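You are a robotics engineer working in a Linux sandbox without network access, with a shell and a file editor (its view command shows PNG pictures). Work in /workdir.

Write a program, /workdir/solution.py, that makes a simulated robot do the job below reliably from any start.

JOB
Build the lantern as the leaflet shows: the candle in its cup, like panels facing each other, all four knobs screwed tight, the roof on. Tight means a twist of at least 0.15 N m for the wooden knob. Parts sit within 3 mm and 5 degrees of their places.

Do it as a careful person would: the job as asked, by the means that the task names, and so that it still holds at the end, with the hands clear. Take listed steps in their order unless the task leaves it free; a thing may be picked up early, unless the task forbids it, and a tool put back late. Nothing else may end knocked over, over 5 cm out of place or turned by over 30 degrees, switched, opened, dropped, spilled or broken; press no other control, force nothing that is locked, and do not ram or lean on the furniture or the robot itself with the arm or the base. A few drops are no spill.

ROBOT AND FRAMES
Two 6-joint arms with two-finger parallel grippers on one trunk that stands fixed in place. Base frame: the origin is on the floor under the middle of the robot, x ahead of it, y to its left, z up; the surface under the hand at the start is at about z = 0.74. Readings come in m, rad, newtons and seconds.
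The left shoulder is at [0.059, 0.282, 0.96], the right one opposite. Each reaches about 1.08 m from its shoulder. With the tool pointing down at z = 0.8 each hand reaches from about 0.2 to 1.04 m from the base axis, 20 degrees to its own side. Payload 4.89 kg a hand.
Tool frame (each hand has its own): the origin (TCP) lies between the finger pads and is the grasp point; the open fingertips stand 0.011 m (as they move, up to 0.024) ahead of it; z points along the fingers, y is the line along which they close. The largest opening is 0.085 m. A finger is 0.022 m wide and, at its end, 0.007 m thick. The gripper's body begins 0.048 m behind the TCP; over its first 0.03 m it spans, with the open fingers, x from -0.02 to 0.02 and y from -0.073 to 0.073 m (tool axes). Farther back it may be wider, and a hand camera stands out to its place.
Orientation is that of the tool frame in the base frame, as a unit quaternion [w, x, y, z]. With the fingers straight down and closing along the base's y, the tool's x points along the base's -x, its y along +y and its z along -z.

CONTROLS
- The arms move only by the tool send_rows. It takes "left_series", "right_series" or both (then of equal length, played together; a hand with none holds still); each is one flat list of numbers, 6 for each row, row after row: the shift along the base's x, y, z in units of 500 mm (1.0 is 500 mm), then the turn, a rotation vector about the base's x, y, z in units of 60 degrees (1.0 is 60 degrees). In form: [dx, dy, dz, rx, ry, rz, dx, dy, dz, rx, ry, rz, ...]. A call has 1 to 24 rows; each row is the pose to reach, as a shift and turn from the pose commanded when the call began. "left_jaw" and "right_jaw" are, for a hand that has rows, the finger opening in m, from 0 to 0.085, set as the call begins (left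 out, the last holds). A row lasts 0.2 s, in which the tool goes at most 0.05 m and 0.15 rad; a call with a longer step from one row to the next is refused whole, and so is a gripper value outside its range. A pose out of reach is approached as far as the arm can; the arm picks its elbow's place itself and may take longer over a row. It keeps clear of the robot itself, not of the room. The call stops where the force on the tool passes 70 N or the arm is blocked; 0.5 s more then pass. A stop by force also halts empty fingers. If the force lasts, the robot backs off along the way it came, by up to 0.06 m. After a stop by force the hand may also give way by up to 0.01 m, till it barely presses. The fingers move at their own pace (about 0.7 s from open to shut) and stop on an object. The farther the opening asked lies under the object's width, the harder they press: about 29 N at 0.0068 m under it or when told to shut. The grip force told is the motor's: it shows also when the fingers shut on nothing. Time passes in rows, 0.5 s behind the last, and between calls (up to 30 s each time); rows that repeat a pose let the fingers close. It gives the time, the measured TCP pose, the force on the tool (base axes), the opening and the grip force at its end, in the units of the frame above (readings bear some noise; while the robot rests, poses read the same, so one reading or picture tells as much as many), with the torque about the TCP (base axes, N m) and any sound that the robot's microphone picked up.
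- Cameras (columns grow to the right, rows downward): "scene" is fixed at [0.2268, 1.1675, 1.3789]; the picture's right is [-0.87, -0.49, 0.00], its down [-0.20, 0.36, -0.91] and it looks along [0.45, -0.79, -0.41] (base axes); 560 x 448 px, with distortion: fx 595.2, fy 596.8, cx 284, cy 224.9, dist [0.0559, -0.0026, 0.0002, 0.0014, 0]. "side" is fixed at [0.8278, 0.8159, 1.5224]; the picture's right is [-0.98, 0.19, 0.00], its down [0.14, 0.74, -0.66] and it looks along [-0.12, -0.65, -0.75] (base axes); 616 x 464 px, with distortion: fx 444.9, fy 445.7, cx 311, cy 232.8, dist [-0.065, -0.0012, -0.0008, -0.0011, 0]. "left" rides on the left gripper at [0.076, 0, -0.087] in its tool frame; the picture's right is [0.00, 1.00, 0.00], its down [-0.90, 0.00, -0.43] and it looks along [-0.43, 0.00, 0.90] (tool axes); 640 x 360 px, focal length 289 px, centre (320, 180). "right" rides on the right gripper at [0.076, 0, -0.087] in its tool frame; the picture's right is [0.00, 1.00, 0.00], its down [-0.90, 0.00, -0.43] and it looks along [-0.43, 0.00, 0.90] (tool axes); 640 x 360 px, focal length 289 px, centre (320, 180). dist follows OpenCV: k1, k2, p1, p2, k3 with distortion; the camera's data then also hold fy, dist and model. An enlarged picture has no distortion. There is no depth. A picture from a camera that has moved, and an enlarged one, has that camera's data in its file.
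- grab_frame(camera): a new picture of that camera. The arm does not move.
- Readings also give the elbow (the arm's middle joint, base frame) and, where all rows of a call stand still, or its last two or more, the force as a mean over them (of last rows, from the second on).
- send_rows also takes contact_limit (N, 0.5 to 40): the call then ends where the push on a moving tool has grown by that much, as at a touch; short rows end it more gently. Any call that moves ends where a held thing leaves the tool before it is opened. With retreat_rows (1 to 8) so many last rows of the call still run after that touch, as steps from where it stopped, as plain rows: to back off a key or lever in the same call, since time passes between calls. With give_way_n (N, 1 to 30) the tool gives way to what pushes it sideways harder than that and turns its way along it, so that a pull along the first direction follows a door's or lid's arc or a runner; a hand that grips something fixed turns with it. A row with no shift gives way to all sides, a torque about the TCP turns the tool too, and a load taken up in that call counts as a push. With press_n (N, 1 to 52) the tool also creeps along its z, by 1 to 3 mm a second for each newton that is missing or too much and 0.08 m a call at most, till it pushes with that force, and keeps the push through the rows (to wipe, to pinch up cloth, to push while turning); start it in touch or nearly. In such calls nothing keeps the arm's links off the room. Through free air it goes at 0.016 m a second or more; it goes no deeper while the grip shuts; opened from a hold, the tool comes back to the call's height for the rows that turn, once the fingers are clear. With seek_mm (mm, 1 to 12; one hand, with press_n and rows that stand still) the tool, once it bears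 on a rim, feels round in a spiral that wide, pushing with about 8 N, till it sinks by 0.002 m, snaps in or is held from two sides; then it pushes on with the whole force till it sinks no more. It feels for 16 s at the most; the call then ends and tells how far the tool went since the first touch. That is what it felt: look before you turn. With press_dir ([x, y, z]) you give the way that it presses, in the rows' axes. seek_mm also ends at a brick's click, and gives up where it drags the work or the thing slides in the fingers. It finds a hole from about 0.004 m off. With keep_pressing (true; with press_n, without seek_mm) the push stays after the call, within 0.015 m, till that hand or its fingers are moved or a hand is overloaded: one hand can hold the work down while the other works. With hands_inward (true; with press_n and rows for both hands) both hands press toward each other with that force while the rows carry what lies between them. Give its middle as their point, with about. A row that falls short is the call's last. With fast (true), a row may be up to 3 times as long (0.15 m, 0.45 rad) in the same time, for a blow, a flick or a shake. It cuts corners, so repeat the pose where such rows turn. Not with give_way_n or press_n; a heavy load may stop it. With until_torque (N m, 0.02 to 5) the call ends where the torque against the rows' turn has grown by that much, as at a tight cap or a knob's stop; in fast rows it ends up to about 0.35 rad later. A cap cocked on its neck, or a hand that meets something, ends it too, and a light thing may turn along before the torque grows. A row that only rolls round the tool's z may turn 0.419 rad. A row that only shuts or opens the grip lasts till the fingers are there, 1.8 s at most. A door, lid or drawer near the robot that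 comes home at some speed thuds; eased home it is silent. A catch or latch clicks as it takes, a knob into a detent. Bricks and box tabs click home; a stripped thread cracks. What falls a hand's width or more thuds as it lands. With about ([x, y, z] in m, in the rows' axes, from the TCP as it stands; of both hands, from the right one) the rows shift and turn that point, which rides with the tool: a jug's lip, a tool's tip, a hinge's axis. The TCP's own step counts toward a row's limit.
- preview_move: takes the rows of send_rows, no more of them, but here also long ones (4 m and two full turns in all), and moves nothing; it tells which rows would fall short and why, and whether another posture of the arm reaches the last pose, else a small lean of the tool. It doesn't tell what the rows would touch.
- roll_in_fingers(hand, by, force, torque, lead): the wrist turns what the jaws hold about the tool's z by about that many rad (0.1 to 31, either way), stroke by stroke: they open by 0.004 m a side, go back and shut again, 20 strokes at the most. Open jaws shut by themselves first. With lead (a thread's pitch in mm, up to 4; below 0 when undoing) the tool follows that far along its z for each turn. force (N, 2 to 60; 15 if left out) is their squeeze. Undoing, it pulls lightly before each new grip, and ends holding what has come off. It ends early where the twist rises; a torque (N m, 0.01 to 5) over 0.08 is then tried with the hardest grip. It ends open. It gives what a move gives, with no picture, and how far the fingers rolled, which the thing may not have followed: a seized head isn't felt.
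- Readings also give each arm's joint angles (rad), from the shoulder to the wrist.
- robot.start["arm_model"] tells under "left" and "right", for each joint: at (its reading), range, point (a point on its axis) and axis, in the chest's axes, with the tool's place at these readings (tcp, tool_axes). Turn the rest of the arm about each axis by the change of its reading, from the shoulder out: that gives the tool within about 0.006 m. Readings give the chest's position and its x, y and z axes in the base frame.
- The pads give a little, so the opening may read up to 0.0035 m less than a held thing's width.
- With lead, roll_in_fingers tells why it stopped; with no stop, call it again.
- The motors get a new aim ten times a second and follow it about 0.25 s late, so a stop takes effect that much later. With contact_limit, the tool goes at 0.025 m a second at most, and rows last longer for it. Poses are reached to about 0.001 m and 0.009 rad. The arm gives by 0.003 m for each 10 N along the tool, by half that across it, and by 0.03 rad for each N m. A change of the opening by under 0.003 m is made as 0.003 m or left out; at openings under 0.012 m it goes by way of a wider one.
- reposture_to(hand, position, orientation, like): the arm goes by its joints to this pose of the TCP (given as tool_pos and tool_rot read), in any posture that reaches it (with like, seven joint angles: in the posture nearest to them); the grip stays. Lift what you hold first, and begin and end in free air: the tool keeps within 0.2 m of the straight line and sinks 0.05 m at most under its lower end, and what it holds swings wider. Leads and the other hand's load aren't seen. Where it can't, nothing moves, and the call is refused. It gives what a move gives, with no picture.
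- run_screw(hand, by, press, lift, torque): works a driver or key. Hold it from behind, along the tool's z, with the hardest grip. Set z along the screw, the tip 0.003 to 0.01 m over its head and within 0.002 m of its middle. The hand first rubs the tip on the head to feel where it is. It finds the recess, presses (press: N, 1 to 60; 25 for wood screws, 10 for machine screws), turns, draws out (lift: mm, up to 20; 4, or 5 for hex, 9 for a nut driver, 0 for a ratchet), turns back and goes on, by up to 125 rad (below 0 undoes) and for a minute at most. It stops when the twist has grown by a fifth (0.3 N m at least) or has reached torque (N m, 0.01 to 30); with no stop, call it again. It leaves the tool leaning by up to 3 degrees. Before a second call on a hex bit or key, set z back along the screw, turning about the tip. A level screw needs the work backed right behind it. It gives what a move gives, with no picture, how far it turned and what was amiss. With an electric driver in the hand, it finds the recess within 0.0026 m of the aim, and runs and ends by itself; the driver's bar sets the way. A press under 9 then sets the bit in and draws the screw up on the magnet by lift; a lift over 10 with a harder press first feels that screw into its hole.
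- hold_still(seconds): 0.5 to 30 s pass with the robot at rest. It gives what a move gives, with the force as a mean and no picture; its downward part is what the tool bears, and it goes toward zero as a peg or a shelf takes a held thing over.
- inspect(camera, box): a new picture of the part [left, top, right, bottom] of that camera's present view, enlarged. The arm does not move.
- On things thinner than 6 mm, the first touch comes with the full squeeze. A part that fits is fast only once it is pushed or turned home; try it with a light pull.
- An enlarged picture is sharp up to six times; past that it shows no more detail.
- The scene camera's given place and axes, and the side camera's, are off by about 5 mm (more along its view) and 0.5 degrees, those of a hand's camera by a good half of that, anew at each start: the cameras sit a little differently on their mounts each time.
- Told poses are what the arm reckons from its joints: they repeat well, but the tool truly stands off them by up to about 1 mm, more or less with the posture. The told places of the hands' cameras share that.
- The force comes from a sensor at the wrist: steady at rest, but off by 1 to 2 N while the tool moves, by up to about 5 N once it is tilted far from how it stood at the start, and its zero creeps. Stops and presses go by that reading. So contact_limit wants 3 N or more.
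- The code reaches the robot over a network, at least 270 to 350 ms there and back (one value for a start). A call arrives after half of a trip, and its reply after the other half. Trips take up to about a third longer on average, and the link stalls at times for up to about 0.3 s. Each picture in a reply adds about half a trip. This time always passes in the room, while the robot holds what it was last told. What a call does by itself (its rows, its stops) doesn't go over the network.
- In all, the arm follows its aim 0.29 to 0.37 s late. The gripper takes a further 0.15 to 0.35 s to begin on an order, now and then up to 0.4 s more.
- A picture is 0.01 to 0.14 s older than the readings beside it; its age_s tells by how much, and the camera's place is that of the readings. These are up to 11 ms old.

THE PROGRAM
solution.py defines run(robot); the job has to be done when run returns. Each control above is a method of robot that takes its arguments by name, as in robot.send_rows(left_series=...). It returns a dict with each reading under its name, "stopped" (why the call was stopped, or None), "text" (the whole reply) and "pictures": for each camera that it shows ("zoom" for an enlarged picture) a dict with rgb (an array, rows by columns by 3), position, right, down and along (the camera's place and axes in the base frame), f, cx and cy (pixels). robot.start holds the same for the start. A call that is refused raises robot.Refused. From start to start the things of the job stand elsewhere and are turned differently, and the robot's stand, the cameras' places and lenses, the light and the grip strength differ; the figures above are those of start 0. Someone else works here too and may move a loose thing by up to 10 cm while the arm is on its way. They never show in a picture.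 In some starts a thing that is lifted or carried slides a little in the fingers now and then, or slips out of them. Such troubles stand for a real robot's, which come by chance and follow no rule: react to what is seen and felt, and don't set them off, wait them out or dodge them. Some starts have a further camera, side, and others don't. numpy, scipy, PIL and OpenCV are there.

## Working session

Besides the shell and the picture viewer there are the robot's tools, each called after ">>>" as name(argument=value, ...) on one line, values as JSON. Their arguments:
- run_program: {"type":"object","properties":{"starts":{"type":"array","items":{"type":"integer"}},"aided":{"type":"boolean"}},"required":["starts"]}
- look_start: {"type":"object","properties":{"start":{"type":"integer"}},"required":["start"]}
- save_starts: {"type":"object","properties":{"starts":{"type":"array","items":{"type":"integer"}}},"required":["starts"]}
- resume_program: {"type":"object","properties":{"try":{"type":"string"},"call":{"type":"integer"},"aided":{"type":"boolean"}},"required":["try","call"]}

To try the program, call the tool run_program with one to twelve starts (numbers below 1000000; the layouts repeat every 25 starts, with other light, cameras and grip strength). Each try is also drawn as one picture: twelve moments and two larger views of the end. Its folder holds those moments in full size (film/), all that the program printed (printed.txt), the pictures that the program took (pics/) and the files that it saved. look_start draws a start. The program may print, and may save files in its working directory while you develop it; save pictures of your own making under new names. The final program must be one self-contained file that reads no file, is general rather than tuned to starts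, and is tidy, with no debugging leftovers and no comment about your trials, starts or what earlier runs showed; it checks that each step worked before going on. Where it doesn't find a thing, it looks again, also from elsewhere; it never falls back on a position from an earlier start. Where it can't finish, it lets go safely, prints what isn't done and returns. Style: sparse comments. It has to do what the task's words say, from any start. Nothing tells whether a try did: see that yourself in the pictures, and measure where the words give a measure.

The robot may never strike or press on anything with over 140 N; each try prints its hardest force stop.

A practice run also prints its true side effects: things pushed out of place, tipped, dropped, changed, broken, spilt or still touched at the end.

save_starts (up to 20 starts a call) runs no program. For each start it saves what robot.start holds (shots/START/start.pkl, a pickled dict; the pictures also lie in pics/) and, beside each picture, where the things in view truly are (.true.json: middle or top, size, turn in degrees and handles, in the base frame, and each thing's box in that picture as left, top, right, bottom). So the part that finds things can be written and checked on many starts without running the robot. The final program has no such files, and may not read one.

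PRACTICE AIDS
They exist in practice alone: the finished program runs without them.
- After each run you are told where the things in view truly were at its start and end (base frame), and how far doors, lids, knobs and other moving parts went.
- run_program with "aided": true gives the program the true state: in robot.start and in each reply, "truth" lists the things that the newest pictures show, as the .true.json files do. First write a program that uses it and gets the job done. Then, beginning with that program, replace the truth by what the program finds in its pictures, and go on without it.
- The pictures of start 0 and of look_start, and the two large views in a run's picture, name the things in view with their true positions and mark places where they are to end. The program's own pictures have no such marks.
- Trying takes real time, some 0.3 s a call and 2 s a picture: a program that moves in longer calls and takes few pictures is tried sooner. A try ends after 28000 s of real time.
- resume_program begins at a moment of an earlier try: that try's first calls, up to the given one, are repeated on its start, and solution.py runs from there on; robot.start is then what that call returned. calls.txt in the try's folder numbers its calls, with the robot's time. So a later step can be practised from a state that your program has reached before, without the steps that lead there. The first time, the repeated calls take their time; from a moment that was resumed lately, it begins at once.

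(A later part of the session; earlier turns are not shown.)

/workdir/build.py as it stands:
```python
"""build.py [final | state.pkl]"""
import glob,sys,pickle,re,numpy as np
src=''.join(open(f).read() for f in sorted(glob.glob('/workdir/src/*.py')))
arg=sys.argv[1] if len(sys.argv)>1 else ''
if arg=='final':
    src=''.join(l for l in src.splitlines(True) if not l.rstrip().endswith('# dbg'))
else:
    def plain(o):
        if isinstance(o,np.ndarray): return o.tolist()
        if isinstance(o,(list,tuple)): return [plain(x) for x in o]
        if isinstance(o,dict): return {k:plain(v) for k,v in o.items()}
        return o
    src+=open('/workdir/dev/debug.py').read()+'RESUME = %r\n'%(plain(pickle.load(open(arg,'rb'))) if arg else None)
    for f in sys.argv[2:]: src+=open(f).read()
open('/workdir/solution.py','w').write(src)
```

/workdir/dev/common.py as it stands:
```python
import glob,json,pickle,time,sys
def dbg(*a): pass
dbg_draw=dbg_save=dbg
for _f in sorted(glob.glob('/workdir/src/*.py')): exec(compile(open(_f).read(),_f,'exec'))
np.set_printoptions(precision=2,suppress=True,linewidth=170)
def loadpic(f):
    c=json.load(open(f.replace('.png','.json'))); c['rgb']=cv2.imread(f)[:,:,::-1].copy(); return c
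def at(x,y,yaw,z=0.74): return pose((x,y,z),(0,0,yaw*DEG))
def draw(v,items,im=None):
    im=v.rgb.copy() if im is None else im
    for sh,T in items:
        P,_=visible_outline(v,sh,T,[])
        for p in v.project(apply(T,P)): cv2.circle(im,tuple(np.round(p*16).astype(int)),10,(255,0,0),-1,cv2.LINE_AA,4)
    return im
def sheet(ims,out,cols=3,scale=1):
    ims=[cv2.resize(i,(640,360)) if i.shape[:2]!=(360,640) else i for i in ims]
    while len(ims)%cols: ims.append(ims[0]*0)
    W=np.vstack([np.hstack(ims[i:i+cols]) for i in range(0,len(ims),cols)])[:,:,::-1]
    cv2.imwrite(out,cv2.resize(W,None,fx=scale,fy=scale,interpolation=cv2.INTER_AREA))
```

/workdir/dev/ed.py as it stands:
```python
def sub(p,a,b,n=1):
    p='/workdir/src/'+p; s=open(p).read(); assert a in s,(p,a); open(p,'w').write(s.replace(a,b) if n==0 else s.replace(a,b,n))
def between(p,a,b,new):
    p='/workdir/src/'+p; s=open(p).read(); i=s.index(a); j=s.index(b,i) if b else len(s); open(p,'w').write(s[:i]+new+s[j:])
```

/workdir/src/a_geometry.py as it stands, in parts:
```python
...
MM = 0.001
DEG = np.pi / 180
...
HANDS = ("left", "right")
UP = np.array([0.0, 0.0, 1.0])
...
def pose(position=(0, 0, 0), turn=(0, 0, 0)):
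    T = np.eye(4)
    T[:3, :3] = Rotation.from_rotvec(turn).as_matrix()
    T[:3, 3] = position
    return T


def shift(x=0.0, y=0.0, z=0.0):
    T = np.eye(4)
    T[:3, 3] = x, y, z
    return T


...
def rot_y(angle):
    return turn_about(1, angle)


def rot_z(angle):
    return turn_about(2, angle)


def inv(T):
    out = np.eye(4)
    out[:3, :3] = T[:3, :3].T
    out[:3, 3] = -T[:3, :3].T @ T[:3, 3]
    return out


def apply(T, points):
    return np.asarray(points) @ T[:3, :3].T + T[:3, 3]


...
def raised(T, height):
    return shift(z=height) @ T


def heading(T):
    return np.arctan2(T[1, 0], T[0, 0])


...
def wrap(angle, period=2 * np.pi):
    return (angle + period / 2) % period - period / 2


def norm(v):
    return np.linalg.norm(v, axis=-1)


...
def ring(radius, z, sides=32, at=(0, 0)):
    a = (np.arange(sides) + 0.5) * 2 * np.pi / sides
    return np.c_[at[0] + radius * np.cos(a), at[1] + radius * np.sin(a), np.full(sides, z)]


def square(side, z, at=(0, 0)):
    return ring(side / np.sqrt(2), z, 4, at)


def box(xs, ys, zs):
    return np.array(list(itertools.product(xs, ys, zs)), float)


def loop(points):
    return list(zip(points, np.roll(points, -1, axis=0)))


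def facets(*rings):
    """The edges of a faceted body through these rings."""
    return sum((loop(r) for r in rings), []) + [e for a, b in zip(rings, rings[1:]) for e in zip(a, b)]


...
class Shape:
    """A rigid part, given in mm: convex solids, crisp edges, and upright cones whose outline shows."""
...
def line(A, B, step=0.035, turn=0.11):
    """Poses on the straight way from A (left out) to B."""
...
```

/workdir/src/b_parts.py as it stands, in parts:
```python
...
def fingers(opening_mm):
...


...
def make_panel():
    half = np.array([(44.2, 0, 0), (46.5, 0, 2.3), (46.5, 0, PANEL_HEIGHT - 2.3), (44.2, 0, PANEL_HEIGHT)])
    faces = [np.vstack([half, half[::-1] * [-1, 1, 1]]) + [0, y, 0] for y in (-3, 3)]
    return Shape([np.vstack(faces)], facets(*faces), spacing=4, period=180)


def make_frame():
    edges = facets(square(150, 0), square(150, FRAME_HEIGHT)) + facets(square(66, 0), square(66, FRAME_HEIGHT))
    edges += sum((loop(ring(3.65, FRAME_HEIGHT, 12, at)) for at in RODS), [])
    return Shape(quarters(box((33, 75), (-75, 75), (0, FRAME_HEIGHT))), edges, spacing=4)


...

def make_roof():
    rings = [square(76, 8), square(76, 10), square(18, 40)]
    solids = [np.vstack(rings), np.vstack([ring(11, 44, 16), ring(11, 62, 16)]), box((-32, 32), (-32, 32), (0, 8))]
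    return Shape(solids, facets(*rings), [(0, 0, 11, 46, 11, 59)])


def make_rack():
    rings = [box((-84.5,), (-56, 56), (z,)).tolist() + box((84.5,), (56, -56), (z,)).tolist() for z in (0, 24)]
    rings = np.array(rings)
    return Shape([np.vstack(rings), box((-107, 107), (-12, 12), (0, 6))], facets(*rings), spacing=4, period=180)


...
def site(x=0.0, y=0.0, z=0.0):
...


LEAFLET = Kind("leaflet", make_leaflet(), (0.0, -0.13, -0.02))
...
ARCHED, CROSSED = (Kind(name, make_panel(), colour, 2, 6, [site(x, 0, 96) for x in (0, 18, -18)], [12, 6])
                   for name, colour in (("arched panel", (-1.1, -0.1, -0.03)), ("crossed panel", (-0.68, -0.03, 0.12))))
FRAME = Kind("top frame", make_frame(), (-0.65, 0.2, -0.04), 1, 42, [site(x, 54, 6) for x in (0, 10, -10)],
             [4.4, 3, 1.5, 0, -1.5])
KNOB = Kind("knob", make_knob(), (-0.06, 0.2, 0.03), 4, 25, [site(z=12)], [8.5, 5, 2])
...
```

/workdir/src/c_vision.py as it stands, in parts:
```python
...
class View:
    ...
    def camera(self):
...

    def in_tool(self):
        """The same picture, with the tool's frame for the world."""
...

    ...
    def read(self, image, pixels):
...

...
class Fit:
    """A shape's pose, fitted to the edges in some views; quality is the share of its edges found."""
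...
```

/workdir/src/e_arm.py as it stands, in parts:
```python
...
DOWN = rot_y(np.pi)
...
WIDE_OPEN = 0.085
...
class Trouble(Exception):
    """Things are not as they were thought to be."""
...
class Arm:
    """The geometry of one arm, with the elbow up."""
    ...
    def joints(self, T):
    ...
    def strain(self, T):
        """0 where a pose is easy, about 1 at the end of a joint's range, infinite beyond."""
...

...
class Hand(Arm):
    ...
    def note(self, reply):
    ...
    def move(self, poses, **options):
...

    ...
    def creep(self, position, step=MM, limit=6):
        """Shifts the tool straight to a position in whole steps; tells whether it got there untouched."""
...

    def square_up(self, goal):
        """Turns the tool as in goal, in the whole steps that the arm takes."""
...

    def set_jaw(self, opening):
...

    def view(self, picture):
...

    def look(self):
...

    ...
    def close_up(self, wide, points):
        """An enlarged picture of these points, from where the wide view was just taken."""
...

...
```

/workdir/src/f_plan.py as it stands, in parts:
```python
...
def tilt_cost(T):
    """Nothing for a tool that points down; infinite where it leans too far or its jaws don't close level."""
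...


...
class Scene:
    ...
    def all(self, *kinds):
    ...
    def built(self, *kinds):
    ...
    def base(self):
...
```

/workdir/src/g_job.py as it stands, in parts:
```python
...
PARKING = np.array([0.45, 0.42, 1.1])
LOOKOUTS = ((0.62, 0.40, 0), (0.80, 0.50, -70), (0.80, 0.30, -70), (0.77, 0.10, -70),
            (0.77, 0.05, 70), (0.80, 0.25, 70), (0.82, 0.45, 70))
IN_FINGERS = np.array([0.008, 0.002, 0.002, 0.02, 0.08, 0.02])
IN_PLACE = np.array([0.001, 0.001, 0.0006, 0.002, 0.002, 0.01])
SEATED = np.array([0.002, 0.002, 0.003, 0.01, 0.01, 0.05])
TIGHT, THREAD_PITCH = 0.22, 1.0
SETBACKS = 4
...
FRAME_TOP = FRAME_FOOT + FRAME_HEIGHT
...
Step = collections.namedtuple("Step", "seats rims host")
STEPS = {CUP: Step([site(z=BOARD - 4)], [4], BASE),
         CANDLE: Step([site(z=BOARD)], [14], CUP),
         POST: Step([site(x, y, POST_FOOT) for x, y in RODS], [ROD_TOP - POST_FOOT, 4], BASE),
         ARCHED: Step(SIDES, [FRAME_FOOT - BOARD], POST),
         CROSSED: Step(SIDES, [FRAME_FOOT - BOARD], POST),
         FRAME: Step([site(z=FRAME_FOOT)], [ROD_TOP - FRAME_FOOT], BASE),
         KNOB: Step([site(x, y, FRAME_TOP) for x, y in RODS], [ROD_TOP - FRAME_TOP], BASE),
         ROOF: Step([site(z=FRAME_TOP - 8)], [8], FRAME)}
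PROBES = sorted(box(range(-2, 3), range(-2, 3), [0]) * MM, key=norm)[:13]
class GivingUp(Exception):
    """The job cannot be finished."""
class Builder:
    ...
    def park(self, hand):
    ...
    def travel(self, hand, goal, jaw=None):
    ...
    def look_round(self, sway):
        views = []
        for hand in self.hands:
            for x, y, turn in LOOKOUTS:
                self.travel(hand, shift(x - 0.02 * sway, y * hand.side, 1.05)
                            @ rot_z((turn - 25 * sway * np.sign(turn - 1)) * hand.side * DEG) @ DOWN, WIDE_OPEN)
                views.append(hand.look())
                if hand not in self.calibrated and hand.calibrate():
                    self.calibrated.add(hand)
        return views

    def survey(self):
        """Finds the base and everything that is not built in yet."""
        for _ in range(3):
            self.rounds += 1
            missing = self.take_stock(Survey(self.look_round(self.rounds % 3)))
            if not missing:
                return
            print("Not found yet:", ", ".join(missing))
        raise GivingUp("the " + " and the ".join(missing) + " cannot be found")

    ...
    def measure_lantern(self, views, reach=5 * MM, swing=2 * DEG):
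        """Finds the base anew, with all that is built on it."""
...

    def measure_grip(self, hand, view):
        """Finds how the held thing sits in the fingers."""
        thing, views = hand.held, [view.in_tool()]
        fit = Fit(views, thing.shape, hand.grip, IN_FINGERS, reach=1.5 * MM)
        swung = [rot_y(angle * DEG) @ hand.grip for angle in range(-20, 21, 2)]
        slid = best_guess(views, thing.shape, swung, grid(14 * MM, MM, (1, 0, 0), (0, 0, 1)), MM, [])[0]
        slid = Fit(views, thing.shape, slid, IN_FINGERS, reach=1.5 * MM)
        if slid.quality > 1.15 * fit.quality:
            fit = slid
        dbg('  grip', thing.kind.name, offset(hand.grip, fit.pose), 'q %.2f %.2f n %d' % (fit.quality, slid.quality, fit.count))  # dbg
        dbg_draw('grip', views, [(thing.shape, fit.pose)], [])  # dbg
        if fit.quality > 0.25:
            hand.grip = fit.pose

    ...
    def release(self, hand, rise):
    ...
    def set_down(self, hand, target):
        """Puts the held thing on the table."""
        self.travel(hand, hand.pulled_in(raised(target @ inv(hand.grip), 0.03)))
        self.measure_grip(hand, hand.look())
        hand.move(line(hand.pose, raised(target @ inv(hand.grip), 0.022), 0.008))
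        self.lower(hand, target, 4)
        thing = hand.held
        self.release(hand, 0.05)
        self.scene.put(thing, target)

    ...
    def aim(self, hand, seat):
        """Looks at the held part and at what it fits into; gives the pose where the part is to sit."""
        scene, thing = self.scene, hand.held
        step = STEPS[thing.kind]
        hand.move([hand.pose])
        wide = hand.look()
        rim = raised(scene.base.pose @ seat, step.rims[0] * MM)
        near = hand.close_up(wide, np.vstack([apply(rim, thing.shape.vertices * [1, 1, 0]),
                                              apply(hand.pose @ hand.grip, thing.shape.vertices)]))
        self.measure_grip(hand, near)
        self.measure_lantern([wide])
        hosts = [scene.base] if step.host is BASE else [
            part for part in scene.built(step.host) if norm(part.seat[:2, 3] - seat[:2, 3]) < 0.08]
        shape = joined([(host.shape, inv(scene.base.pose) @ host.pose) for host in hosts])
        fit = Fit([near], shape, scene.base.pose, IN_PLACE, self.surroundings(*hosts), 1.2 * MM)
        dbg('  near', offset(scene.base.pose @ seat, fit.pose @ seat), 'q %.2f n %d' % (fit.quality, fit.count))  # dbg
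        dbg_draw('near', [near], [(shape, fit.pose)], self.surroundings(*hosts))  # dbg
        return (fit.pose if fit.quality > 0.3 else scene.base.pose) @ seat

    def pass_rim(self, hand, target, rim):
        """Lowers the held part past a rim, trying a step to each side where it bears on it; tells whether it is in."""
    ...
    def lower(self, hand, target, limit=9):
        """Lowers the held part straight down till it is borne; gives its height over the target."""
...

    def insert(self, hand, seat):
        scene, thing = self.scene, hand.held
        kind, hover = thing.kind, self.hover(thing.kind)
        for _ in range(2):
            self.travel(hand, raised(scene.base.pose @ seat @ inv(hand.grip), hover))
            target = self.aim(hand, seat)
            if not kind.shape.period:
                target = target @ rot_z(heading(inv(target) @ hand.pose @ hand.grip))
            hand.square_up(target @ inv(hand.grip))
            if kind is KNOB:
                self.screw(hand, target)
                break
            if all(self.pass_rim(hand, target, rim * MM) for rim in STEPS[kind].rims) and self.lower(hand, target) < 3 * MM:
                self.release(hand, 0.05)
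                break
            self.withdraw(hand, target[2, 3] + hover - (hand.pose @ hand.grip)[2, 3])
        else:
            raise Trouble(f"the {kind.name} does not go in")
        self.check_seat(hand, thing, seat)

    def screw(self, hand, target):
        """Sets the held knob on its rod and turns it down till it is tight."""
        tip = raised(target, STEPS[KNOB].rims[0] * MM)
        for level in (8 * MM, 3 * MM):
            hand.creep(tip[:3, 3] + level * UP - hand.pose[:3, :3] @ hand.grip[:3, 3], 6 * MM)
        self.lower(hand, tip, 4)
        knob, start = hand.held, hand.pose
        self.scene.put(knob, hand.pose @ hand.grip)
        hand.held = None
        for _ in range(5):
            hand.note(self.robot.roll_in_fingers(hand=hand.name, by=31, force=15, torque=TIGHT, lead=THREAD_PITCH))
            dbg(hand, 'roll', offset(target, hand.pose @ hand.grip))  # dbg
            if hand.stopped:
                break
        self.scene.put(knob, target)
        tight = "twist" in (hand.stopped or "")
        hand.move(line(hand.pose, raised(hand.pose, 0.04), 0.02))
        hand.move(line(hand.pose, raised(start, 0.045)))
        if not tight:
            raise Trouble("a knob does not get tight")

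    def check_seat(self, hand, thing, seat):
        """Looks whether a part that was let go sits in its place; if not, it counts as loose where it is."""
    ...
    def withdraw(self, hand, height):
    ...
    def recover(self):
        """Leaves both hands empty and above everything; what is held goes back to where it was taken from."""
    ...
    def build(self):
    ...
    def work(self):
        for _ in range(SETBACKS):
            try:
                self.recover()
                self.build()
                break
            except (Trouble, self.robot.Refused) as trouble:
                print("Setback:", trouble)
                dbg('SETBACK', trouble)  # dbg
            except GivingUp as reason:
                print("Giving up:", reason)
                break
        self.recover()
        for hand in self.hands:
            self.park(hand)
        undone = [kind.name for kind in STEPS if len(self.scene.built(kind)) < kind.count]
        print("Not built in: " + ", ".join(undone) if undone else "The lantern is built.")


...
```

```bash
cd /workdir && cat dev/ed.py && python3 - <<'E'
exec(open('dev/ed.py').read())
between('b_parts.py','def make_roof():','def make_rack','''def make_roof():
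    rings = [square(76, 7), square(76, 11), square(22, 37)]
    finial = np.vstack([ring(11, 45), ring(11, 59), ring(7, 62)])
    return Shape([np.vstack(rings), finial, box((-32, 32), (-32, 32), (0, 7))], facets(*rings) + loop(ring(11, 45)),
                 [(0, 0, 11, 45, 11, 57), (0, 0, 6, 37, 6, 45)])


''')
between('b_parts.py','    faces = [np.vstack([half','def make_frame','''    layers = [np.vstack([half, half[::-1] * [-1, 1, 1]]) + [0, y, 0] for y in range(-3, 4)]
    across = [edge for a, b in zip(layers[1:-2], layers[2:-1]) for edge in zip(a, b)]
    return Shape([np.vstack(layers[::6])], loop(layers[0]) + loop(layers[6]) + across, spacing=4, period=180)


''')
sub('g_job.py','ROOF: Step([site(z=FRAME_TOP - 8)], [8], FRAME)','ROOF: Step([site(z=FRAME_TOP - 7)], [7], FRAME)')
between('g_job.py','LOOKOUTS =','IN_FINGERS','''# Where the left hand looks from: x, y, its turn and its forward tilt in degrees.
LOOKOUTS = ((0.62, 0.40, 0, 0), (0.80, 0.50, -70, 0), (0.80, 0.30, -70, 0), (0.77, 0.10, -70, 0), (0.78, 0.12, 0, 35),
            (0.77, 0.05, 70, 0), (0.80, 0.25, 70, 0), (0.82, 0.45, 70, 0), (0.80, 0.42, -20, 35))
''')
between('g_job.py','            for x, y, turn in LOOKOUTS','                views.append','''            for x, y, turn, tilt in LOOKOUTS:
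                self.travel(hand, shift(x - 0.02 * abs(sway), y * hand.side, 1.05)
                            @ rot_z((turn + 25 * sway) * hand.side * DEG) @ rot_y(-tilt * DEG) @ DOWN, WIDE_OPEN)
''')
sub('g_job.py','self.look_round(self.rounds % 3)','self.look_round((self.rounds + 1) % 3 - 1)')
sub('g_job.py','''        raise GivingUp("the " + " and the ".join(missing) + " cannot be found")''','''        if missing != [LEAFLET.name]:
            raise GivingUp("the " + " and the ".join(missing) + " cannot be found")''')
between('g_job.py','    def measure_grip','        fit = Fit(views, thing.shape, hand.grip','''    def measure_grip(self, hand, views):
        """Finds how the held thing sits in the fingers."""
        thing, views = hand.held, [view.in_tool() for view in views]
''')
sub('g_job.py','self.measure_grip(hand, hand.look())','self.measure_grip(hand, [hand.look()])')
between('g_job.py','        rim = raised(scene.base.pose @ seat, step.rims','        self.measure_lantern([wide])\n        hosts','''        rim, held = raised(scene.base.pose @ seat, step.rims[0] * MM), hand.pose @ hand.grip
        foot = thing.shape.vertices * [1, 1, 0]
        near = [hand.close_up(wide, np.vstack([apply(rim, foot), apply(held, thing.shape.vertices)]))]
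        if thing.kind in (ARCHED, CROSSED):
            corner = foot[norm(apply(held, foot) - wide.camera[:3, 3]).argmin()] + square(0.04, 0)
            near.append(hand.close_up(wide, np.vstack([apply(rim, corner), apply(held, corner)])))
        self.measure_grip(hand, near)
''')
sub('g_job.py','fit = Fit([near], shape, scene.base.pose','fit = Fit(near, shape, scene.base.pose')
sub('g_job.py',"dbg_draw('near', [near],","dbg_draw('near', near[::-1],")
sub('g_job.py',"dbg_draw('grip', views,","dbg_draw('grip', views[::-1],")
between('g_job.py','    def insert(self','    def screw','''    def slide_in(self, hand, target, rims):
        """Brings the held part past the rims and down to the target, easing it where it jams; tells whether it is home."""
        free = hand.force
        if all(self.pass_rim(hand, target, rim * MM) for rim in rims):
            for limit in (9, 12, 15, 18, 18):
                if self.lower(hand, target, limit) < 3 * MM:
                    return True
                push = (hand.force - free) * [1, 1, 0]
                hand.creep(hand.pose[:3, 3] + 2 * MM * UP + (norm(push) > 1.2) * MM * push / max(norm(push), 1), limit=20)
        return False

    def insert(self, hand, seat):
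        scene, thing = self.scene, hand.held
        kind, hover = thing.kind, self.hover(thing.kind)
        for twist in (0, 0, 0.6, -0.6):
            self.travel(hand, raised(scene.base.pose @ seat @ inv(hand.grip), hover))
            target = self.aim(hand, seat) @ rot_z(twist * DEG)
            if not kind.shape.period:
                target = target @ rot_z(heading(inv(target) @ hand.pose @ hand.grip))
            hand.square_up(target @ inv(hand.grip))
            if kind is KNOB:
                self.screw(hand, target)
                break
            if self.slide_in(hand, target, STEPS[kind].rims):
                self.release(hand, 0.05)
                break
            self.withdraw(hand, target[2, 3] + hover - (hand.pose @ hand.grip)[2, 3])
        else:
            raise Trouble(f"the {kind.name} does not go in")
        self.check_seat(hand, thing, seat)

''')
between('g_job.py','        for _ in range(SETBACKS):','        undone =','''        setbacks = 0
        while setbacks < SETBACKS:
            done = len(self.scene.built(*STEPS))
            try:
                self.recover()
                self.build()
                break
            except (Trouble, self.robot.Refused) as trouble:
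                print("Setback:", trouble)
                dbg('SETBACK', trouble)  # dbg
                setbacks = 1 + setbacks * (len(self.scene.built(*STEPS)) == done)
            except GivingUp as reason:
                print("Giving up:", reason)
                break
        self.recover()
        for hand in self.hands:
            self.park(hand)
''')
E
grep -n "def look_round" -A14 src/g_job.py; python3 - <<'E'
exec(open('/workdir/dev/common.py').read())
for side in HANDS:
    a=Arm(side)
    for sway in (0,1,-1):
        print(side,sway,[float(np.round(a.strain(shift(x - 0.02 * abs(sway), y * a.side, 1.05)@ rot_z((turn + 25 * sway) * a.side * DEG) @ rot_y(-tilt * DEG) @ DOWN),2)) for x,y,turn,tilt in LOOKOUTS])
print((rot_y(-35*DEG)@DOWN)[:3,2])
E
```

```text
def sub(p,a,b,n=1):
    p='/workdir/src/'+p; s=open(p).read(); assert a in s,(p,a); open(p,'w').write(s.replace(a,b) if n==0 else s.replace(a,b,n))
def between(p,a,b,new):
    p='/workdir/src/'+p; s=open(p).read(); i=s.index(a); j=s.index(b,i) if b else len(s); open(p,'w').write(s[:i]+new+s[j:])
68:    def look_round(self, sway):
69-        views = []
70-        for hand in self.hands:
71-            for x, y, turn, tilt in LOOKOUTS:
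72-                self.travel(hand, shift(x - 0.02 * abs(sway), y * hand.side, 1.05)
73-                            @ rot_z((turn + 25 * sway) * hand.side * DEG) @ rot_y(-tilt * DEG) @ DOWN, WIDE_OPEN)
74-                views.append(hand.look())
75-                if hand not in self.calibrated and hand.calibrate():
76-                    self.calibrated.add(hand)
77-        return views
78-
79-    def survey(self):
80-        """Finds the base and everything that is not built in yet."""
81-        for _ in range(3):
82-            self.rounds += 1
left 0 [0.0, 0.0, 0.0, 0.0, 0.0, 0.0, 0.0, 0.0, 0.0]
left 1 [0.0, 0.0, 0.0, 0.0, 0.0, 0.0, 0.0, 0.0, 0.0]
left -1 [0.0, 0.0, 0.0, 0.0, 0.0, 0.0, 0.0, 0.0, 0.0]
right 0 [0.0, 0.0, 0.0, 0.0, 0.0, 0.0, 0.0, 0.0, 0.0]
right 1 [0.0, 0.0, 0.0, 0.0, 0.0, 0.0, 0.0, 0.0, 0.0]
right -1 [0.0, 0.0, 0.0, 0.0, 0.0, 0.0, 0.0, 0.0, 0.0]
[ 0.57  0.   -0.82]
```

```bash
cd /workdir && cat > exp/tight.py <<'E'

def _build(self):
    scene = self.scene; hand = self.hands[1]
    for k, knob in enumerate(scene.built(KNOB)[:3]):
        tools = knob.pose @ KNOB.grasps
        cost = KNOB.costs + tilt_cost(tools) + np.abs(hand.joints(tools)[:, 5] + 0.5 * (-1 if k == 1 else 1))
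        g = KNOB.grasps[cost.argmin()]
        self.travel(hand, raised(knob.pose @ g, 0.04), 0.04)
        hand.move(line(hand.pose, knob.pose @ g, 0.01), contact_limit=6)
        hand.set_jaw(0); hand.move([hand.pose] * 2)
        t0 = hand.torque[2]; h0 = heading(hand.pose); out = []
        if k == 2:
            r = self.robot.roll_in_fingers(hand=hand.name, by=6, force=15, torque=0.22, lead=1); hand.note(r); dbg(hand)
        else:
            for j in range(24 if k == 0 else 8):
                r = hand.note(self.robot.send_rows(right_series=[0, 0, 0, 0, 0, (-1 if k == 0 else 1) * (1.5 if j < 8 else 5) / 60] * 3))
                out.append('%.1f:%.2f' % (wrap(heading(hand.pose) - h0) / DEG, hand.torque[2] - t0))
            dbg('CURVE', k, ' '.join(out), hand)
            hand.set_jaw(0.04)
        hand.move(line(hand.pose, raised(hand.pose, 0.05)))
Builder.build = _build
E
python3 build.py runs/011_start24/state0446.pkl exp/tight.py
```

```text
(no output)
```

>>> resume_program(try="011_start24", call=446)

```text
start 24: the program ran to its end; ended at 1346 s after 51 calls; force stops 0; side effects: none; picture: runs/013_start24/film.png
truly, at the start (base frame, m): lantern base middle [0.928, -0.083, 0.815], turned -103.0 degrees; candle cup middle [0.66, -0.351, 0.749], turned -83.0 degrees; flameless candle middle [0.759, -0.1, 0.778], turned 88.0 degrees; corner post middle [0.668, 0.168, 0.795], turned -76.0 degrees; corner post middle [0.782, 0.29, 0.795], turned -108.0 degrees; corner post middle [0.881, 0.263, 0.795], turned -116.0 degrees; corner post middle [0.916, 0.206, 0.795], turned -74.0 degrees; arched panel middle [0.762, 0.115, 0.799], turned -90.0 degrees; crossed panel middle [0.804, 0.115, 0.799], turned -90.0 degrees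; arched panel middle [0.846, 0.115, 0.799], turned -90.0 degrees; crossed panel middle [0.888, 0.115, 0.799], turned -90.0 degrees; top frame middle [0.806, -0.338, 0.746], turned -102.0 degrees; lantern roof middle [0.754, -0.544, 0.771], turned 37.0 degrees; wooden knob middle [1.116, -0.501, 0.753], turned -174.0 degrees; wooden knob middle [0.947, -0.329, 0.753], turned 169.0 degrees; wooden knob middle [0.964, -0.255, 0.753], turned 168.0 degrees
truly, at the end (base frame, m): lantern base middle [0.682, -0.081, 0.815], turned -132.0 degrees; candle cup middle [0.683, -0.081, 0.771], turned -80.0 degrees; flameless candle middle [0.682, -0.081, 0.804], turned 168.0 degrees; corner post middle [0.605, -0.085, 0.817], turned -132.0 degrees; corner post middle [0.678, -0.004, 0.817], turned -132.0 degrees; corner post middle [0.686, -0.157, 0.817], turned -132.0 degrees; corner post middle [0.758, -0.076, 0.817], turned -132.0 degrees; arched panel middle [0.645, -0.12, 0.819], turned -42.0 degrees; crossed panel middle [0.642, -0.044, 0.819], turned 48.0 degrees; arched panel middle [0.719, -0.04, 0.819], turned -42.0 degrees; crossed panel middle [0.723, -0.117, 0.819], turned -131.0 degrees; top frame middle [0.682, -0.081, 0.878], turned -42.0 degrees; lantern roof middle [0.754, -0.544, 0.771], turned 37.0 degrees; wooden knob middle [1.116, -0.501, 0.753], turned -174.0 degrees; wooden knob middle [0.758, -0.077, 0.897], turned -105.0 degrees; wooden knob middle [0.857, -0.271, 0.752], turned 97.0 degrees
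Not built in: roof
```

```bash
cd /workdir && grep -v " rows " runs/013_start24/log.txt | cut -c1-600; grep -n "plan knob" runs/011_start24/log.txt; sed -n '440,450p' runs/011_start24/calls.txt | cut -c1-150; tail -3 runs/011_start24/calls.txt | cut -c1-150
```

```text
#474 CURVE 0 -0.9:0.17 -2.1:0.16 -3.8:0.19 -5.6:0.20 -6.8:0.09 -8.4:0.28 -9.9:0.14 -11.1:0.34 -16.2:0.33 -21.3:0.34 -26.2:0.18 -31.4:0.12 -36.2:0.08 -41.8:0.07 -47.0:-0.06 -51.9:-0.08 -56.8:-0.15 -61.2:0.23 -66.2:0.32 -71.0:0.25 -76.4:0.17 -81.1:0.18 -86.8:0.10 -91.9:-0.01 R (685.8 -159.3 912.8|129.9 t0.5) w26.8 F[-0.5, -8.7, -1.0] T[-0.16, 0.13, 0.07]
#488 CURVE 1 1.1:-0.06 2.7:-0.24 4.2:-0.18 5.7:-0.12 7.2:-0.11 8.6:-0.08 10.2:-0.10 11.7:-0.19 R (759.5 -76.6 914.0|-171.3 t0.3) w25.2 F[2.5, -2.3, 0.0] T[-0.08, -0.04, -0.14]
#495 TEXT ['fingers rolled: 3.473', 'strokes: 4', 'stopped: it turns too hard, or the strokes slip, at about 0.10 N m']
#495 R (606.6 -84.8 911.2|170.9 t0.3) w12.8 F[0.7, 0.3, 0.3] T[-0.03, 0.08, 0.03] STOP[it turns too hard, or the strokes slip, at about 0.10 N m]
539:#337 plan knob right (913.3 -502.0 769.0|-160.3 t0.0) -> (687.7 -157.6 913.6|-176.7 t0.0) 0.0
569:#358 plan knob right (949.4 -327.8 768.9|-168.0 t0.0) -> (759.3 -77.0 913.7|-176.8 t0.1) 0.05
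599:#379 plan knob right (963.7 -254.9 768.9|-167.9 t7.5) -> (838.0 -254.9 767.4|177.1 t7.5) 0.15
616:#391 plan knob right (840.0 -255.0 767.5|177.1 t0.0) -> (606.4 -85.2 913.4|-176.9 t0.1) 0.01
645:#411 plan knob right (1103.6 -497.0 768.7|164.3 t45.0) -> (839.4 -494.8 767.6|179.3 t45.0) 3.38
649:#414 plan knob right (1100.6 -495.7 768.6|162.9 t45.0) -> (839.5 -494.4 767.6|177.9 t45.0) 3.41
666:#426 plan knob right (855.0 -495.0 767.5|177.9 t0.0) -> (678.9 -4.2 913.6|-176.8 t0.1) 0.01
440 1432.2 s roll_in_fingers
441 1497.9 s roll_in_fingers
442 1525.4 s roll_in_fingers
443 1527.0 s send_rows
444 1529.8 s send_rows
445 1530.1 s grab_frame
446 1530.7 s inspect
447 1536.2 s send_rows
448 1536.5 s grab_frame
449 1539.6 s send_rows
450 1541.2 s send_rows
463 1565.3 s grab_frame
464 1565.9 s inspect
465 1571.0 s send_rows
```

View /workdir/runs/013_start24/film.png

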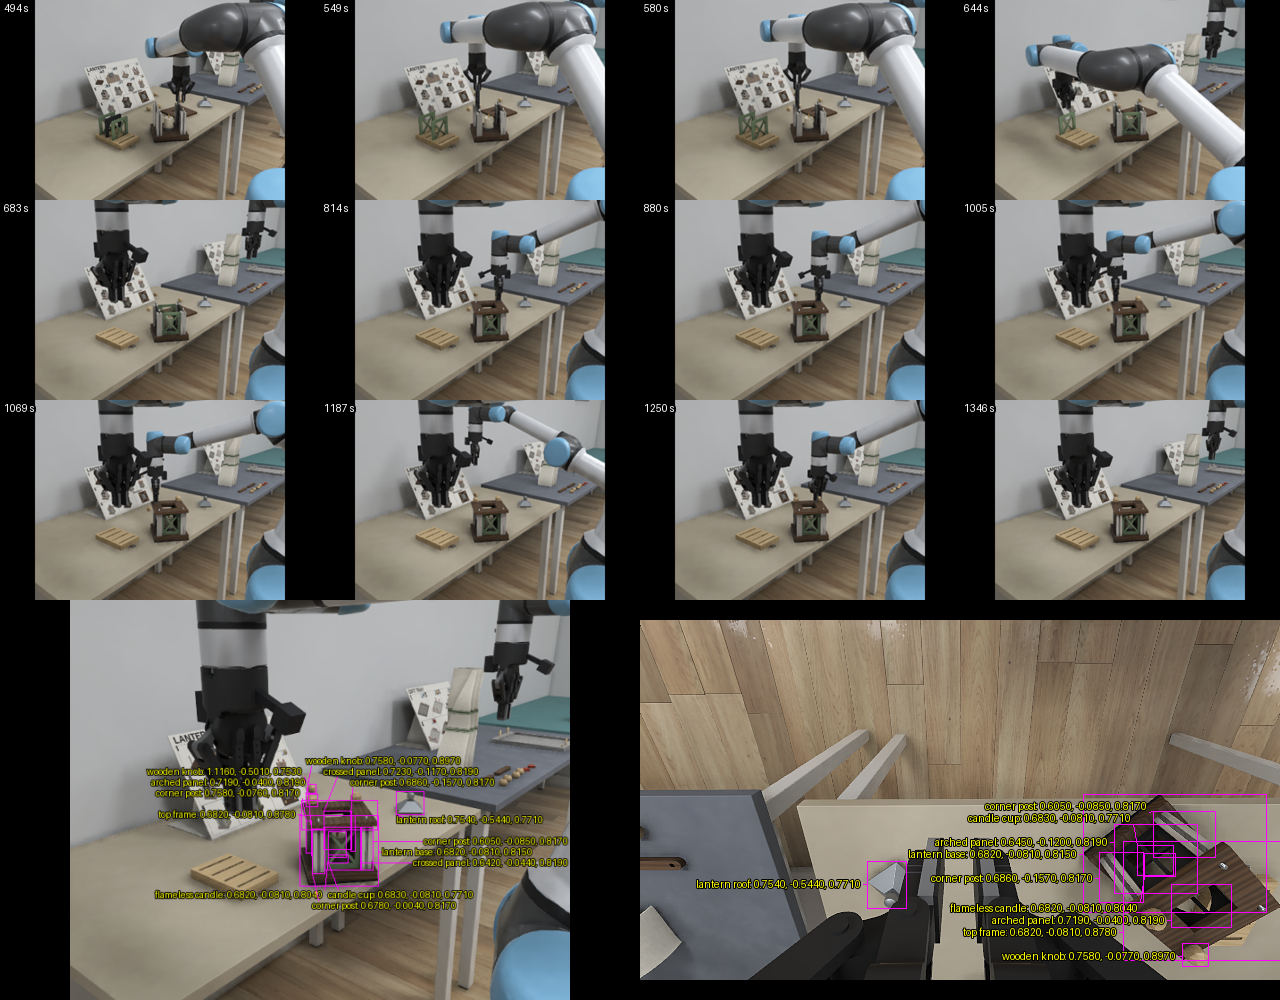

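```bash
cd /workdir && python3 - <<'E'
exec(open('dev/ed.py').read())
sub('g_job.py','TIGHT, THREAD_PITCH = 0.22, 1.0','TIGHT, THREAD_PITCH = 0.25, 1.0')
E
cat > sm.py <<'E'
"""sm.py RUN : one-line-per-part summary"""
import sys,glob,re
for d in sorted(glob.glob(f'runs/{sys.argv[1]}_start*'),key=lambda s:int(s.split('start')[1])):
    if len(sys.argv)>2 and d.split('start')[1] not in sys.argv[2:]: continue
    out=''
    for l in open(d+'/log.txt'):
        w=l.split()
        if len(w)<2: continue
        if w[1]=='=====': out+=f' |{w[0]} {w[2][:4]}'
        elif w[1]=='probe': out+='.' if float(w[-1])<2.4 else '+'
        elif w[1]=='lowered' and float(l.split('|')[0].split()[-1])>3: out+='J'
        elif w[1]=='base': out+=' B'
        elif w[1]=='grip':
            v=[float(x) for x in re.findall(r'-?\d+\.\d+',l)]
            if max(map(abs,v[:3]))>2.5 or max(map(abs,v[3:6]))>2.5 or v[6]<0.5: out+=' g'+l[l.index('<'):l.index(' n ')]
        elif w[1]=='check':
            v=[float(x) for x in re.findall(r'-?\d+\.\d+',l)]
            if max(map(abs,v[:3]))>2.3 or v[6]<0.5: out+=' c'+l[l.index('<'):l.index(' n ')]
        elif w[1]=='SETBACK': out+=f'\n   !!{w[0]} '+' '.join(w[2:])[:90]
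        elif 'Error' in l: out+='\n   !!'+l.strip()
        elif w[1]=='TEXT' and ('sound' in l or 'slip' in l or 'left the' in l): out+=f' [{w[0]} '+l[l.index('[')+1:].strip()[:120]
    print(d.split('/')[1],out)
E
python3 build.py
```

```text
(no output)
```

>>> run_program(starts=[1,12,2,3,5,8])

```text
start 1: the program ran to its end; ended at 1047 s after 491 calls; force stops 0; side effects: none; picture: runs/014_start1/film.png
truly, at the start (base frame, m): lantern base middle [0.883, -0.095, 0.815], turned -161.0 degrees; candle cup middle [0.704, -0.111, 0.749], turned -156.0 degrees; flameless candle middle [0.823, -0.286, 0.778], turned 63.0 degrees; corner post middle [0.847, 0.253, 0.795], turned -117.0 degrees; corner post middle [0.747, 0.197, 0.795], turned -91.0 degrees; corner post middle [1.016, 0.235, 0.795], turned -70.0 degrees; corner post middle [0.85, 0.3, 0.795], turned -61.0 degrees; arched panel middle [0.812, 0.115, 0.799], turned -90.0 degrees; crossed panel middle [0.854, 0.115, 0.799], turned -90.0 degrees; arched panel middle [0.896, 0.115, 0.799], turned -90.0 degrees; crossed panel middle [0.938, 0.115, 0.799], turned -90.0 degrees; top frame middle [1.115, -0.509, 0.746], turned 7.0 degrees; lantern roof middle [0.846, -0.586, 0.771], turned -152.0 degrees; wooden knob middle [1.052, -0.247, 0.753], turned -13.0 degrees; wooden knob middle [0.815, -0.46, 0.753], turned -136.0 degrees; wooden knob middle [0.962, -0.248, 0.753], turned 59.0 degrees
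truly, at the end (base frame, m): lantern base middle [0.734, -0.017, 0.815], turned -119.0 degrees; candle cup middle [0.735, -0.016, 0.771], turned 176.0 degrees; flameless candle middle [0.735, -0.016, 0.804], turned 69.0 degrees; corner post middle [0.755, -0.09, 0.817], turned -117.0 degrees; corner post middle [0.66, -0.038, 0.817], turned -120.0 degrees; corner post middle [0.808, 0.004, 0.817], turned -118.0 degrees; corner post middle [0.713, 0.057, 0.817], turned -29.0 degrees; arched panel middle [0.707, -0.064, 0.819], turned -29.0 degrees; crossed panel middle [0.687, 0.009, 0.819], turned 61.0 degrees; arched panel middle [0.76, 0.031, 0.819], turned -29.0 degrees; crossed panel middle [0.883, 0.109, 0.767], turned 0.0 degrees; top frame middle [1.115, -0.509, 0.746], turned 7.0 degrees; lantern roof middle [0.846, -0.586, 0.771], turned -152.0 degrees; wooden knob middle [1.052, -0.247, 0.753], turned -13.0 degrees; wooden knob middle [0.815, -0.46, 0.753], turned -136.0 degrees; wooden knob middle [0.962, -0.248, 0.753], turned 59.0 degrees
Setback: the crossed panel does not go in
Not found yet: crossed panel
Not found yet: crossed panel
Not found yet: crossed panel
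Giving up: the crossed panel cannot be found
Not built in: crossed panel, top frame, knob, roof

start 12: the program ran to its end; ended at 302 s after 119 calls; force stops 0; side effects: none; picture: runs/014_start12/film.png
truly, at the start (base frame, m): lantern base middle [0.883, -0.054, 0.815], turned -74.0 degrees; candle cup middle [1.055, -0.376, 0.749], turned 50.0 degrees; flameless candle middle [0.834, -0.479, 0.778], turned 152.0 degrees; corner post middle [0.861, 0.284, 0.795], turned -75.0 degrees; corner post middle [0.766, 0.275, 0.795], turned -107.0 degrees; corner post middle [0.988, 0.311, 0.795], turned -84.0 degrees; corner post middle [0.86, 0.362, 0.795], turned -86.0 degrees; arched panel middle [0.812, 0.165, 0.799], turned -90.0 degrees; crossed panel middle [0.854, 0.165, 0.799], turned -90.0 degrees; arched panel middle [0.896, 0.165, 0.799], turned -90.0 degrees; crossed panel middle [0.938, 0.165, 0.799], turned -90.0 degrees; top frame middle [0.867, -0.253, 0.746], turned -85.0 degrees; lantern roof middle [0.963, -0.491, 0.771], turned -152.0 degrees; wooden knob middle [0.675, -0.266, 0.753], turned 28.0 degrees; wooden knob middle [0.7, -0.049, 0.753], turned 73.0 degrees; wooden knob middle [0.745, -0.257, 0.753], turned 169.0 degrees
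truly, at the end (base frame, m): lantern base middle [0.883, -0.054, 0.815], turned -74.0 degrees; candle cup middle [1.055, -0.376, 0.749], turned 50.0 degrees; flameless candle middle [0.834, -0.479, 0.778], turned 152.0 degrees; corner post middle [0.861, 0.284, 0.795], turned -75.0 degrees; corner post middle [0.766, 0.275, 0.795], turned -107.0 degrees; corner post middle [0.988, 0.311, 0.795], turned -84.0 degrees; corner post middle [0.86, 0.362, 0.795], turned -86.0 degrees; arched panel middle [0.812, 0.165, 0.799], turned -90.0 degrees; crossed panel middle [0.854, 0.165, 0.799], turned -90.0 degrees; arched panel middle [0.896, 0.165, 0.799], turned -90.0 degrees; crossed panel middle [0.938, 0.165, 0.799], turned -90.0 degrees; top frame middle [0.867, -0.253, 0.746], turned -85.0 degrees; lantern roof middle [0.963, -0.491, 0.771], turned -152.0 degrees; wooden knob middle [0.675, -0.266, 0.753], turned 28.0 degrees; wooden knob middle [0.7, -0.049, 0.753], turned 73.0 degrees; wooden knob middle [0.745, -0.257, 0.753], turned 169.0 degrees
Not found yet: arched panel, crossed panel
Not found yet: arched panel, crossed panel
Not found yet: arched panel, crossed panel
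Giving up: the arched panel and the crossed panel cannot be found
Not built in: cup, candle, post, arched panel, crossed panel, top frame, knob, roof

start 2: the program ran to its end; ended at 1509 s after 445 calls; force stops 0; side effects: none; picture: runs/014_start2/film.png
truly, at the start (base frame, m): lantern base middle [0.917, 0.08, 0.815], turned 168.0 degrees; candle cup middle [0.668, -0.286, 0.749], turned -2.0 degrees; flameless candle middle [0.718, -0.061, 0.778], turned -159.0 degrees; corner post middle [0.91, 0.353, 0.795], turned -88.0 degrees; corner post middle [0.689, 0.455, 0.795], turned -86.0 degrees; corner post middle [0.818, 0.424, 0.795], turned -111.0 degrees; corner post middle [1.01, 0.481, 0.795], turned -82.0 degrees; arched panel middle [0.762, 0.265, 0.799], turned -90.0 degrees; crossed panel middle [0.804, 0.265, 0.799], turned -90.0 degrees; arched panel middle [0.846, 0.265, 0.799], turned -90.0 degrees; crossed panel middle [0.888, 0.265, 0.799], turned -90.0 degrees; top frame middle [0.947, -0.188, 0.746], turned 153.0 degrees; lantern roof middle [0.899, -0.363, 0.771], turned 179.0 degrees; wooden knob middle [0.666, -0.397, 0.753], turned -111.0 degrees; wooden knob middle [0.958, -0.476, 0.753], turned -16.0 degrees; wooden knob middle [0.768, -0.256, 0.753], turned -168.0 degrees
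truly, at the end (base frame, m): lantern base middle [0.681, 0.089, 0.815], turned 167.0 degrees; candle cup middle [0.681, 0.088, 0.771], turned 1.0 degrees; flameless candle middle [0.682, 0.087, 0.804], turned -169.0 degrees; corner post middle [0.721, 0.025, 0.817], turned -103.0 degrees; corner post middle [0.745, 0.129, 0.817], turned -103.0 degrees; corner post middle [0.64, 0.153, 0.817], turned -103.0 degrees; corner post middle [0.616, 0.048, 0.817], turned -102.0 degrees; arched panel middle [0.692, 0.141, 0.819], turned 167.0 degrees; crossed panel middle [0.628, 0.1, 0.819], turned 77.0 degrees; arched panel middle [0.668, 0.036, 0.819], turned -12.0 degrees; crossed panel middle [0.733, 0.077, 0.819], turned -103.0 degrees; top frame middle [0.681, 0.089, 0.878], turned 167.0 degrees; lantern roof middle [0.68, 0.088, 0.908], turned 167.0 degrees; wooden knob middle [0.616, 0.048, 0.897], turned -43.0 degrees; wooden knob middle [0.745, 0.13, 0.897], turned 90.0 degrees; wooden knob middle [0.64, 0.153, 0.897], turned -42.0 degrees
The lantern is built.

start 3: the program ran to its end; ended at 299 s after 119 calls; force stops 0; side effects: none; picture: runs/014_start3/film.png
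truly, at the start (base frame, m): lantern base middle [0.778, 0.018, 0.815], turned 142.0 degrees; candle cup middle [0.954, 0.017, 0.749], turned 74.0 degrees; flameless candle middle [0.66, -0.413, 0.778], turned 71.0 degrees; corner post middle [0.656, 0.279, 0.795], turned -114.0 degrees; corner post middle [0.938, 0.325, 0.795], turned -98.0 degrees; corner post middle [1.0, 0.374, 0.795], turned -47.0 degrees; corner post middle [0.768, 0.392, 0.795], turned -78.0 degrees; arched panel middle [0.762, 0.215, 0.799], turned -90.0 degrees; crossed panel middle [0.804, 0.215, 0.799], turned -90.0 degrees; arched panel middle [0.846, 0.215, 0.799], turned -90.0 degrees; crossed panel middle [0.888, 0.215, 0.799], turned -90.0 degrees; top frame middle [0.934, -0.238, 0.746], turned -99.0 degrees; lantern roof middle [0.868, -0.47, 0.771], turned -41.0 degrees; wooden knob middle [0.794, -0.371, 0.753], turned -178.0 degrees; wooden knob middle [0.763, -0.323, 0.753], turned -33.0 degrees; wooden knob middle [0.712, -0.249, 0.753], turned -75.0 degrees
truly, at the end (base frame, m): lantern base middle [0.778, 0.018, 0.815], turned 142.0 degrees; candle cup middle [0.954, 0.017, 0.749], turned 74.0 degrees; flameless candle middle [0.66, -0.413, 0.778], turned 71.0 degrees; corner post middle [0.656, 0.279, 0.795], turned -114.0 degrees; corner post middle [0.938, 0.325, 0.795], turned -98.0 degrees; corner post middle [1.0, 0.374, 0.795], turned -47.0 degrees; corner post middle [0.768, 0.392, 0.795], turned -78.0 degrees; arched panel middle [0.762, 0.215, 0.799], turned -90.0 degrees; crossed panel middle [0.804, 0.215, 0.799], turned -90.0 degrees; arched panel middle [0.846, 0.215, 0.799], turned -90.0 degrees; crossed panel middle [0.888, 0.215, 0.799], turned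 -90.0 degrees; top frame middle [0.934, -0.238, 0.746], turned -99.0 degrees; lantern roof middle [0.868, -0.47, 0.771], turned -41.0 degrees; wooden knob middle [0.794, -0.371, 0.753], turned -178.0 degrees; wooden knob middle [0.763, -0.323, 0.753], turned -33.0 degrees; wooden knob middle [0.712, -0.249, 0.753], turned -75.0 degrees
Not found yet: arched panel, crossed panel
Not found yet: arched panel, crossed panel
Not found yet: arched panel, crossed panel
Giving up: the arched panel and the crossed panel cannot be found
Not built in: cup, candle, post, arched panel, crossed panel, top frame, knob, roof

start 5: the program ran to its end; ended at 1595 s after 481 calls; force stops 0; side effects: none; picture: runs/014_start5/film.png
truly, at the start (base frame, m): lantern base middle [0.86, -0.068, 0.815], turned 1.0 degrees; candle cup middle [0.665, -0.061, 0.749], turned 149.0 degrees; flameless candle middle [0.747, -0.275, 0.778], turned 81.0 degrees; corner post middle [0.654, 0.222, 0.795], turned -99.0 degrees; corner post middle [0.906, 0.413, 0.795], turned -126.0 degrees; corner post middle [0.954, 0.234, 0.795], turned -113.0 degrees; corner post middle [1.024, 0.377, 0.795], turned -64.0 degrees; arched panel middle [0.762, 0.165, 0.799], turned -90.0 degrees; crossed panel middle [0.804, 0.165, 0.799], turned -90.0 degrees; arched panel middle [0.846, 0.165, 0.799], turned -90.0 degrees; crossed panel middle [0.888, 0.165, 0.799], turned -90.0 degrees; top frame middle [0.908, -0.337, 0.746], turned 97.0 degrees; lantern roof middle [0.967, -0.545, 0.771], turned -122.0 degrees; wooden knob middle [0.807, -0.548, 0.753], turned 45.0 degrees; wooden knob middle [0.801, -0.465, 0.753], turned 0.0 degrees; wooden knob middle [0.79, -0.342,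 0.753], turned -133.0 degrees
truly, at the end (base frame, m): lantern base middle [0.713, -0.025, 0.815], turned -16.0 degrees; candle cup middle [0.714, -0.025, 0.771], turned 129.0 degrees; flameless candle middle [0.715, -0.025, 0.804], turned 91.0 degrees; corner post middle [0.78, 0.013, 0.817], turned -106.0 degrees; corner post middle [0.676, 0.041, 0.817], turned 164.0 degrees; corner post middle [0.751, -0.092, 0.817], turned -106.0 degrees; corner post middle [0.647, -0.063, 0.817], turned -106.0 degrees; arched panel middle [0.729, 0.027, 0.819], turned 164.0 degrees; crossed panel middle [0.662, -0.011, 0.819], turned 74.0 degrees; arched panel middle [0.699, -0.078, 0.819], turned -16.0 degrees; crossed panel middle [0.766, -0.04, 0.819], turned -106.0 degrees; top frame middle [0.714, -0.024, 0.878], turned 74.0 degrees; lantern roof middle [0.715, -0.024, 0.908], turned -106.0 degrees; wooden knob middle [0.647, -0.062, 0.897], turned -179.0 degrees; wooden knob middle [0.78, 0.013, 0.897], turned 134.0 degrees; wooden knob middle [0.676, 0.042, 0.897], turned -150.0 degrees
Setback: the lantern is not where it was
The lantern is built.

start 8: the program ran to its end; ended at 1459 s after 418 calls; force stops 0; side effects: none; picture: runs/014_start8/film.png
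truly, at the start (base frame, m): lantern base middle [0.779, -0.054, 0.815], turned 147.0 degrees; candle cup middle [0.878, -0.597, 0.749], turned -118.0 degrees; flameless candle middle [0.642, -0.36, 0.778], turned 83.0 degrees; corner post middle [0.731, 0.212, 0.795], turned -103.0 degrees; corner post middle [0.743, 0.298, 0.795], turned -109.0 degrees; corner post middle [0.934, 0.253, 0.795], turned -66.0 degrees; corner post middle [0.876, 0.333, 0.795], turned -58.0 degrees; arched panel middle [0.762, 0.115, 0.799], turned -90.0 degrees; crossed panel middle [0.804, 0.115, 0.799], turned -90.0 degrees; arched panel middle [0.846, 0.115, 0.799], turned -90.0 degrees; crossed panel middle [0.888, 0.115, 0.799], turned -90.0 degrees; top frame middle [0.818, -0.273, 0.746], turned -95.0 degrees; lantern roof middle [0.73, -0.453, 0.771], turned 59.0 degrees; wooden knob middle [1.046, -0.291, 0.753], turned 0.0 degrees; wooden knob middle [0.915, -0.389, 0.753], turned 30.0 degrees; wooden knob middle [0.682, -0.264, 0.753], turned 1.0 degrees
truly, at the end (base frame, m): lantern base middle [0.69, -0.056, 0.815], turned 141.0 degrees; candle cup middle [0.691, -0.056, 0.771], turned -96.0 degrees; flameless candle middle [0.692, -0.055, 0.804], turned 108.0 degrees; corner post middle [0.682, 0.02, 0.817], turned -128.0 degrees; corner post middle [0.614, -0.064, 0.817], turned -129.0 degrees; corner post middle [0.767, -0.048, 0.817], turned -129.0 degrees; corner post middle [0.699, -0.133, 0.817], turned -39.0 degrees; arched panel middle [0.657, -0.098, 0.819], turned -39.0 degrees; crossed panel middle [0.649, -0.022, 0.819], turned 51.0 degrees; arched panel middle [0.724, -0.013, 0.819], turned -39.0 degrees; crossed panel middle [0.733, -0.09,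 0.819], turned -129.0 degrees; top frame middle [0.691, -0.055, 0.878], turned -39.0 degrees; lantern roof middle [0.691, -0.055, 0.908], turned 141.0 degrees; wooden knob middle [0.682, 0.02, 0.897], turned 62.0 degrees; wooden knob middle [0.615, -0.064, 0.897], turned 157.0 degrees; wooden knob middle [0.766, -0.048, 0.897], turned 110.0 degrees
The lantern is built.
```

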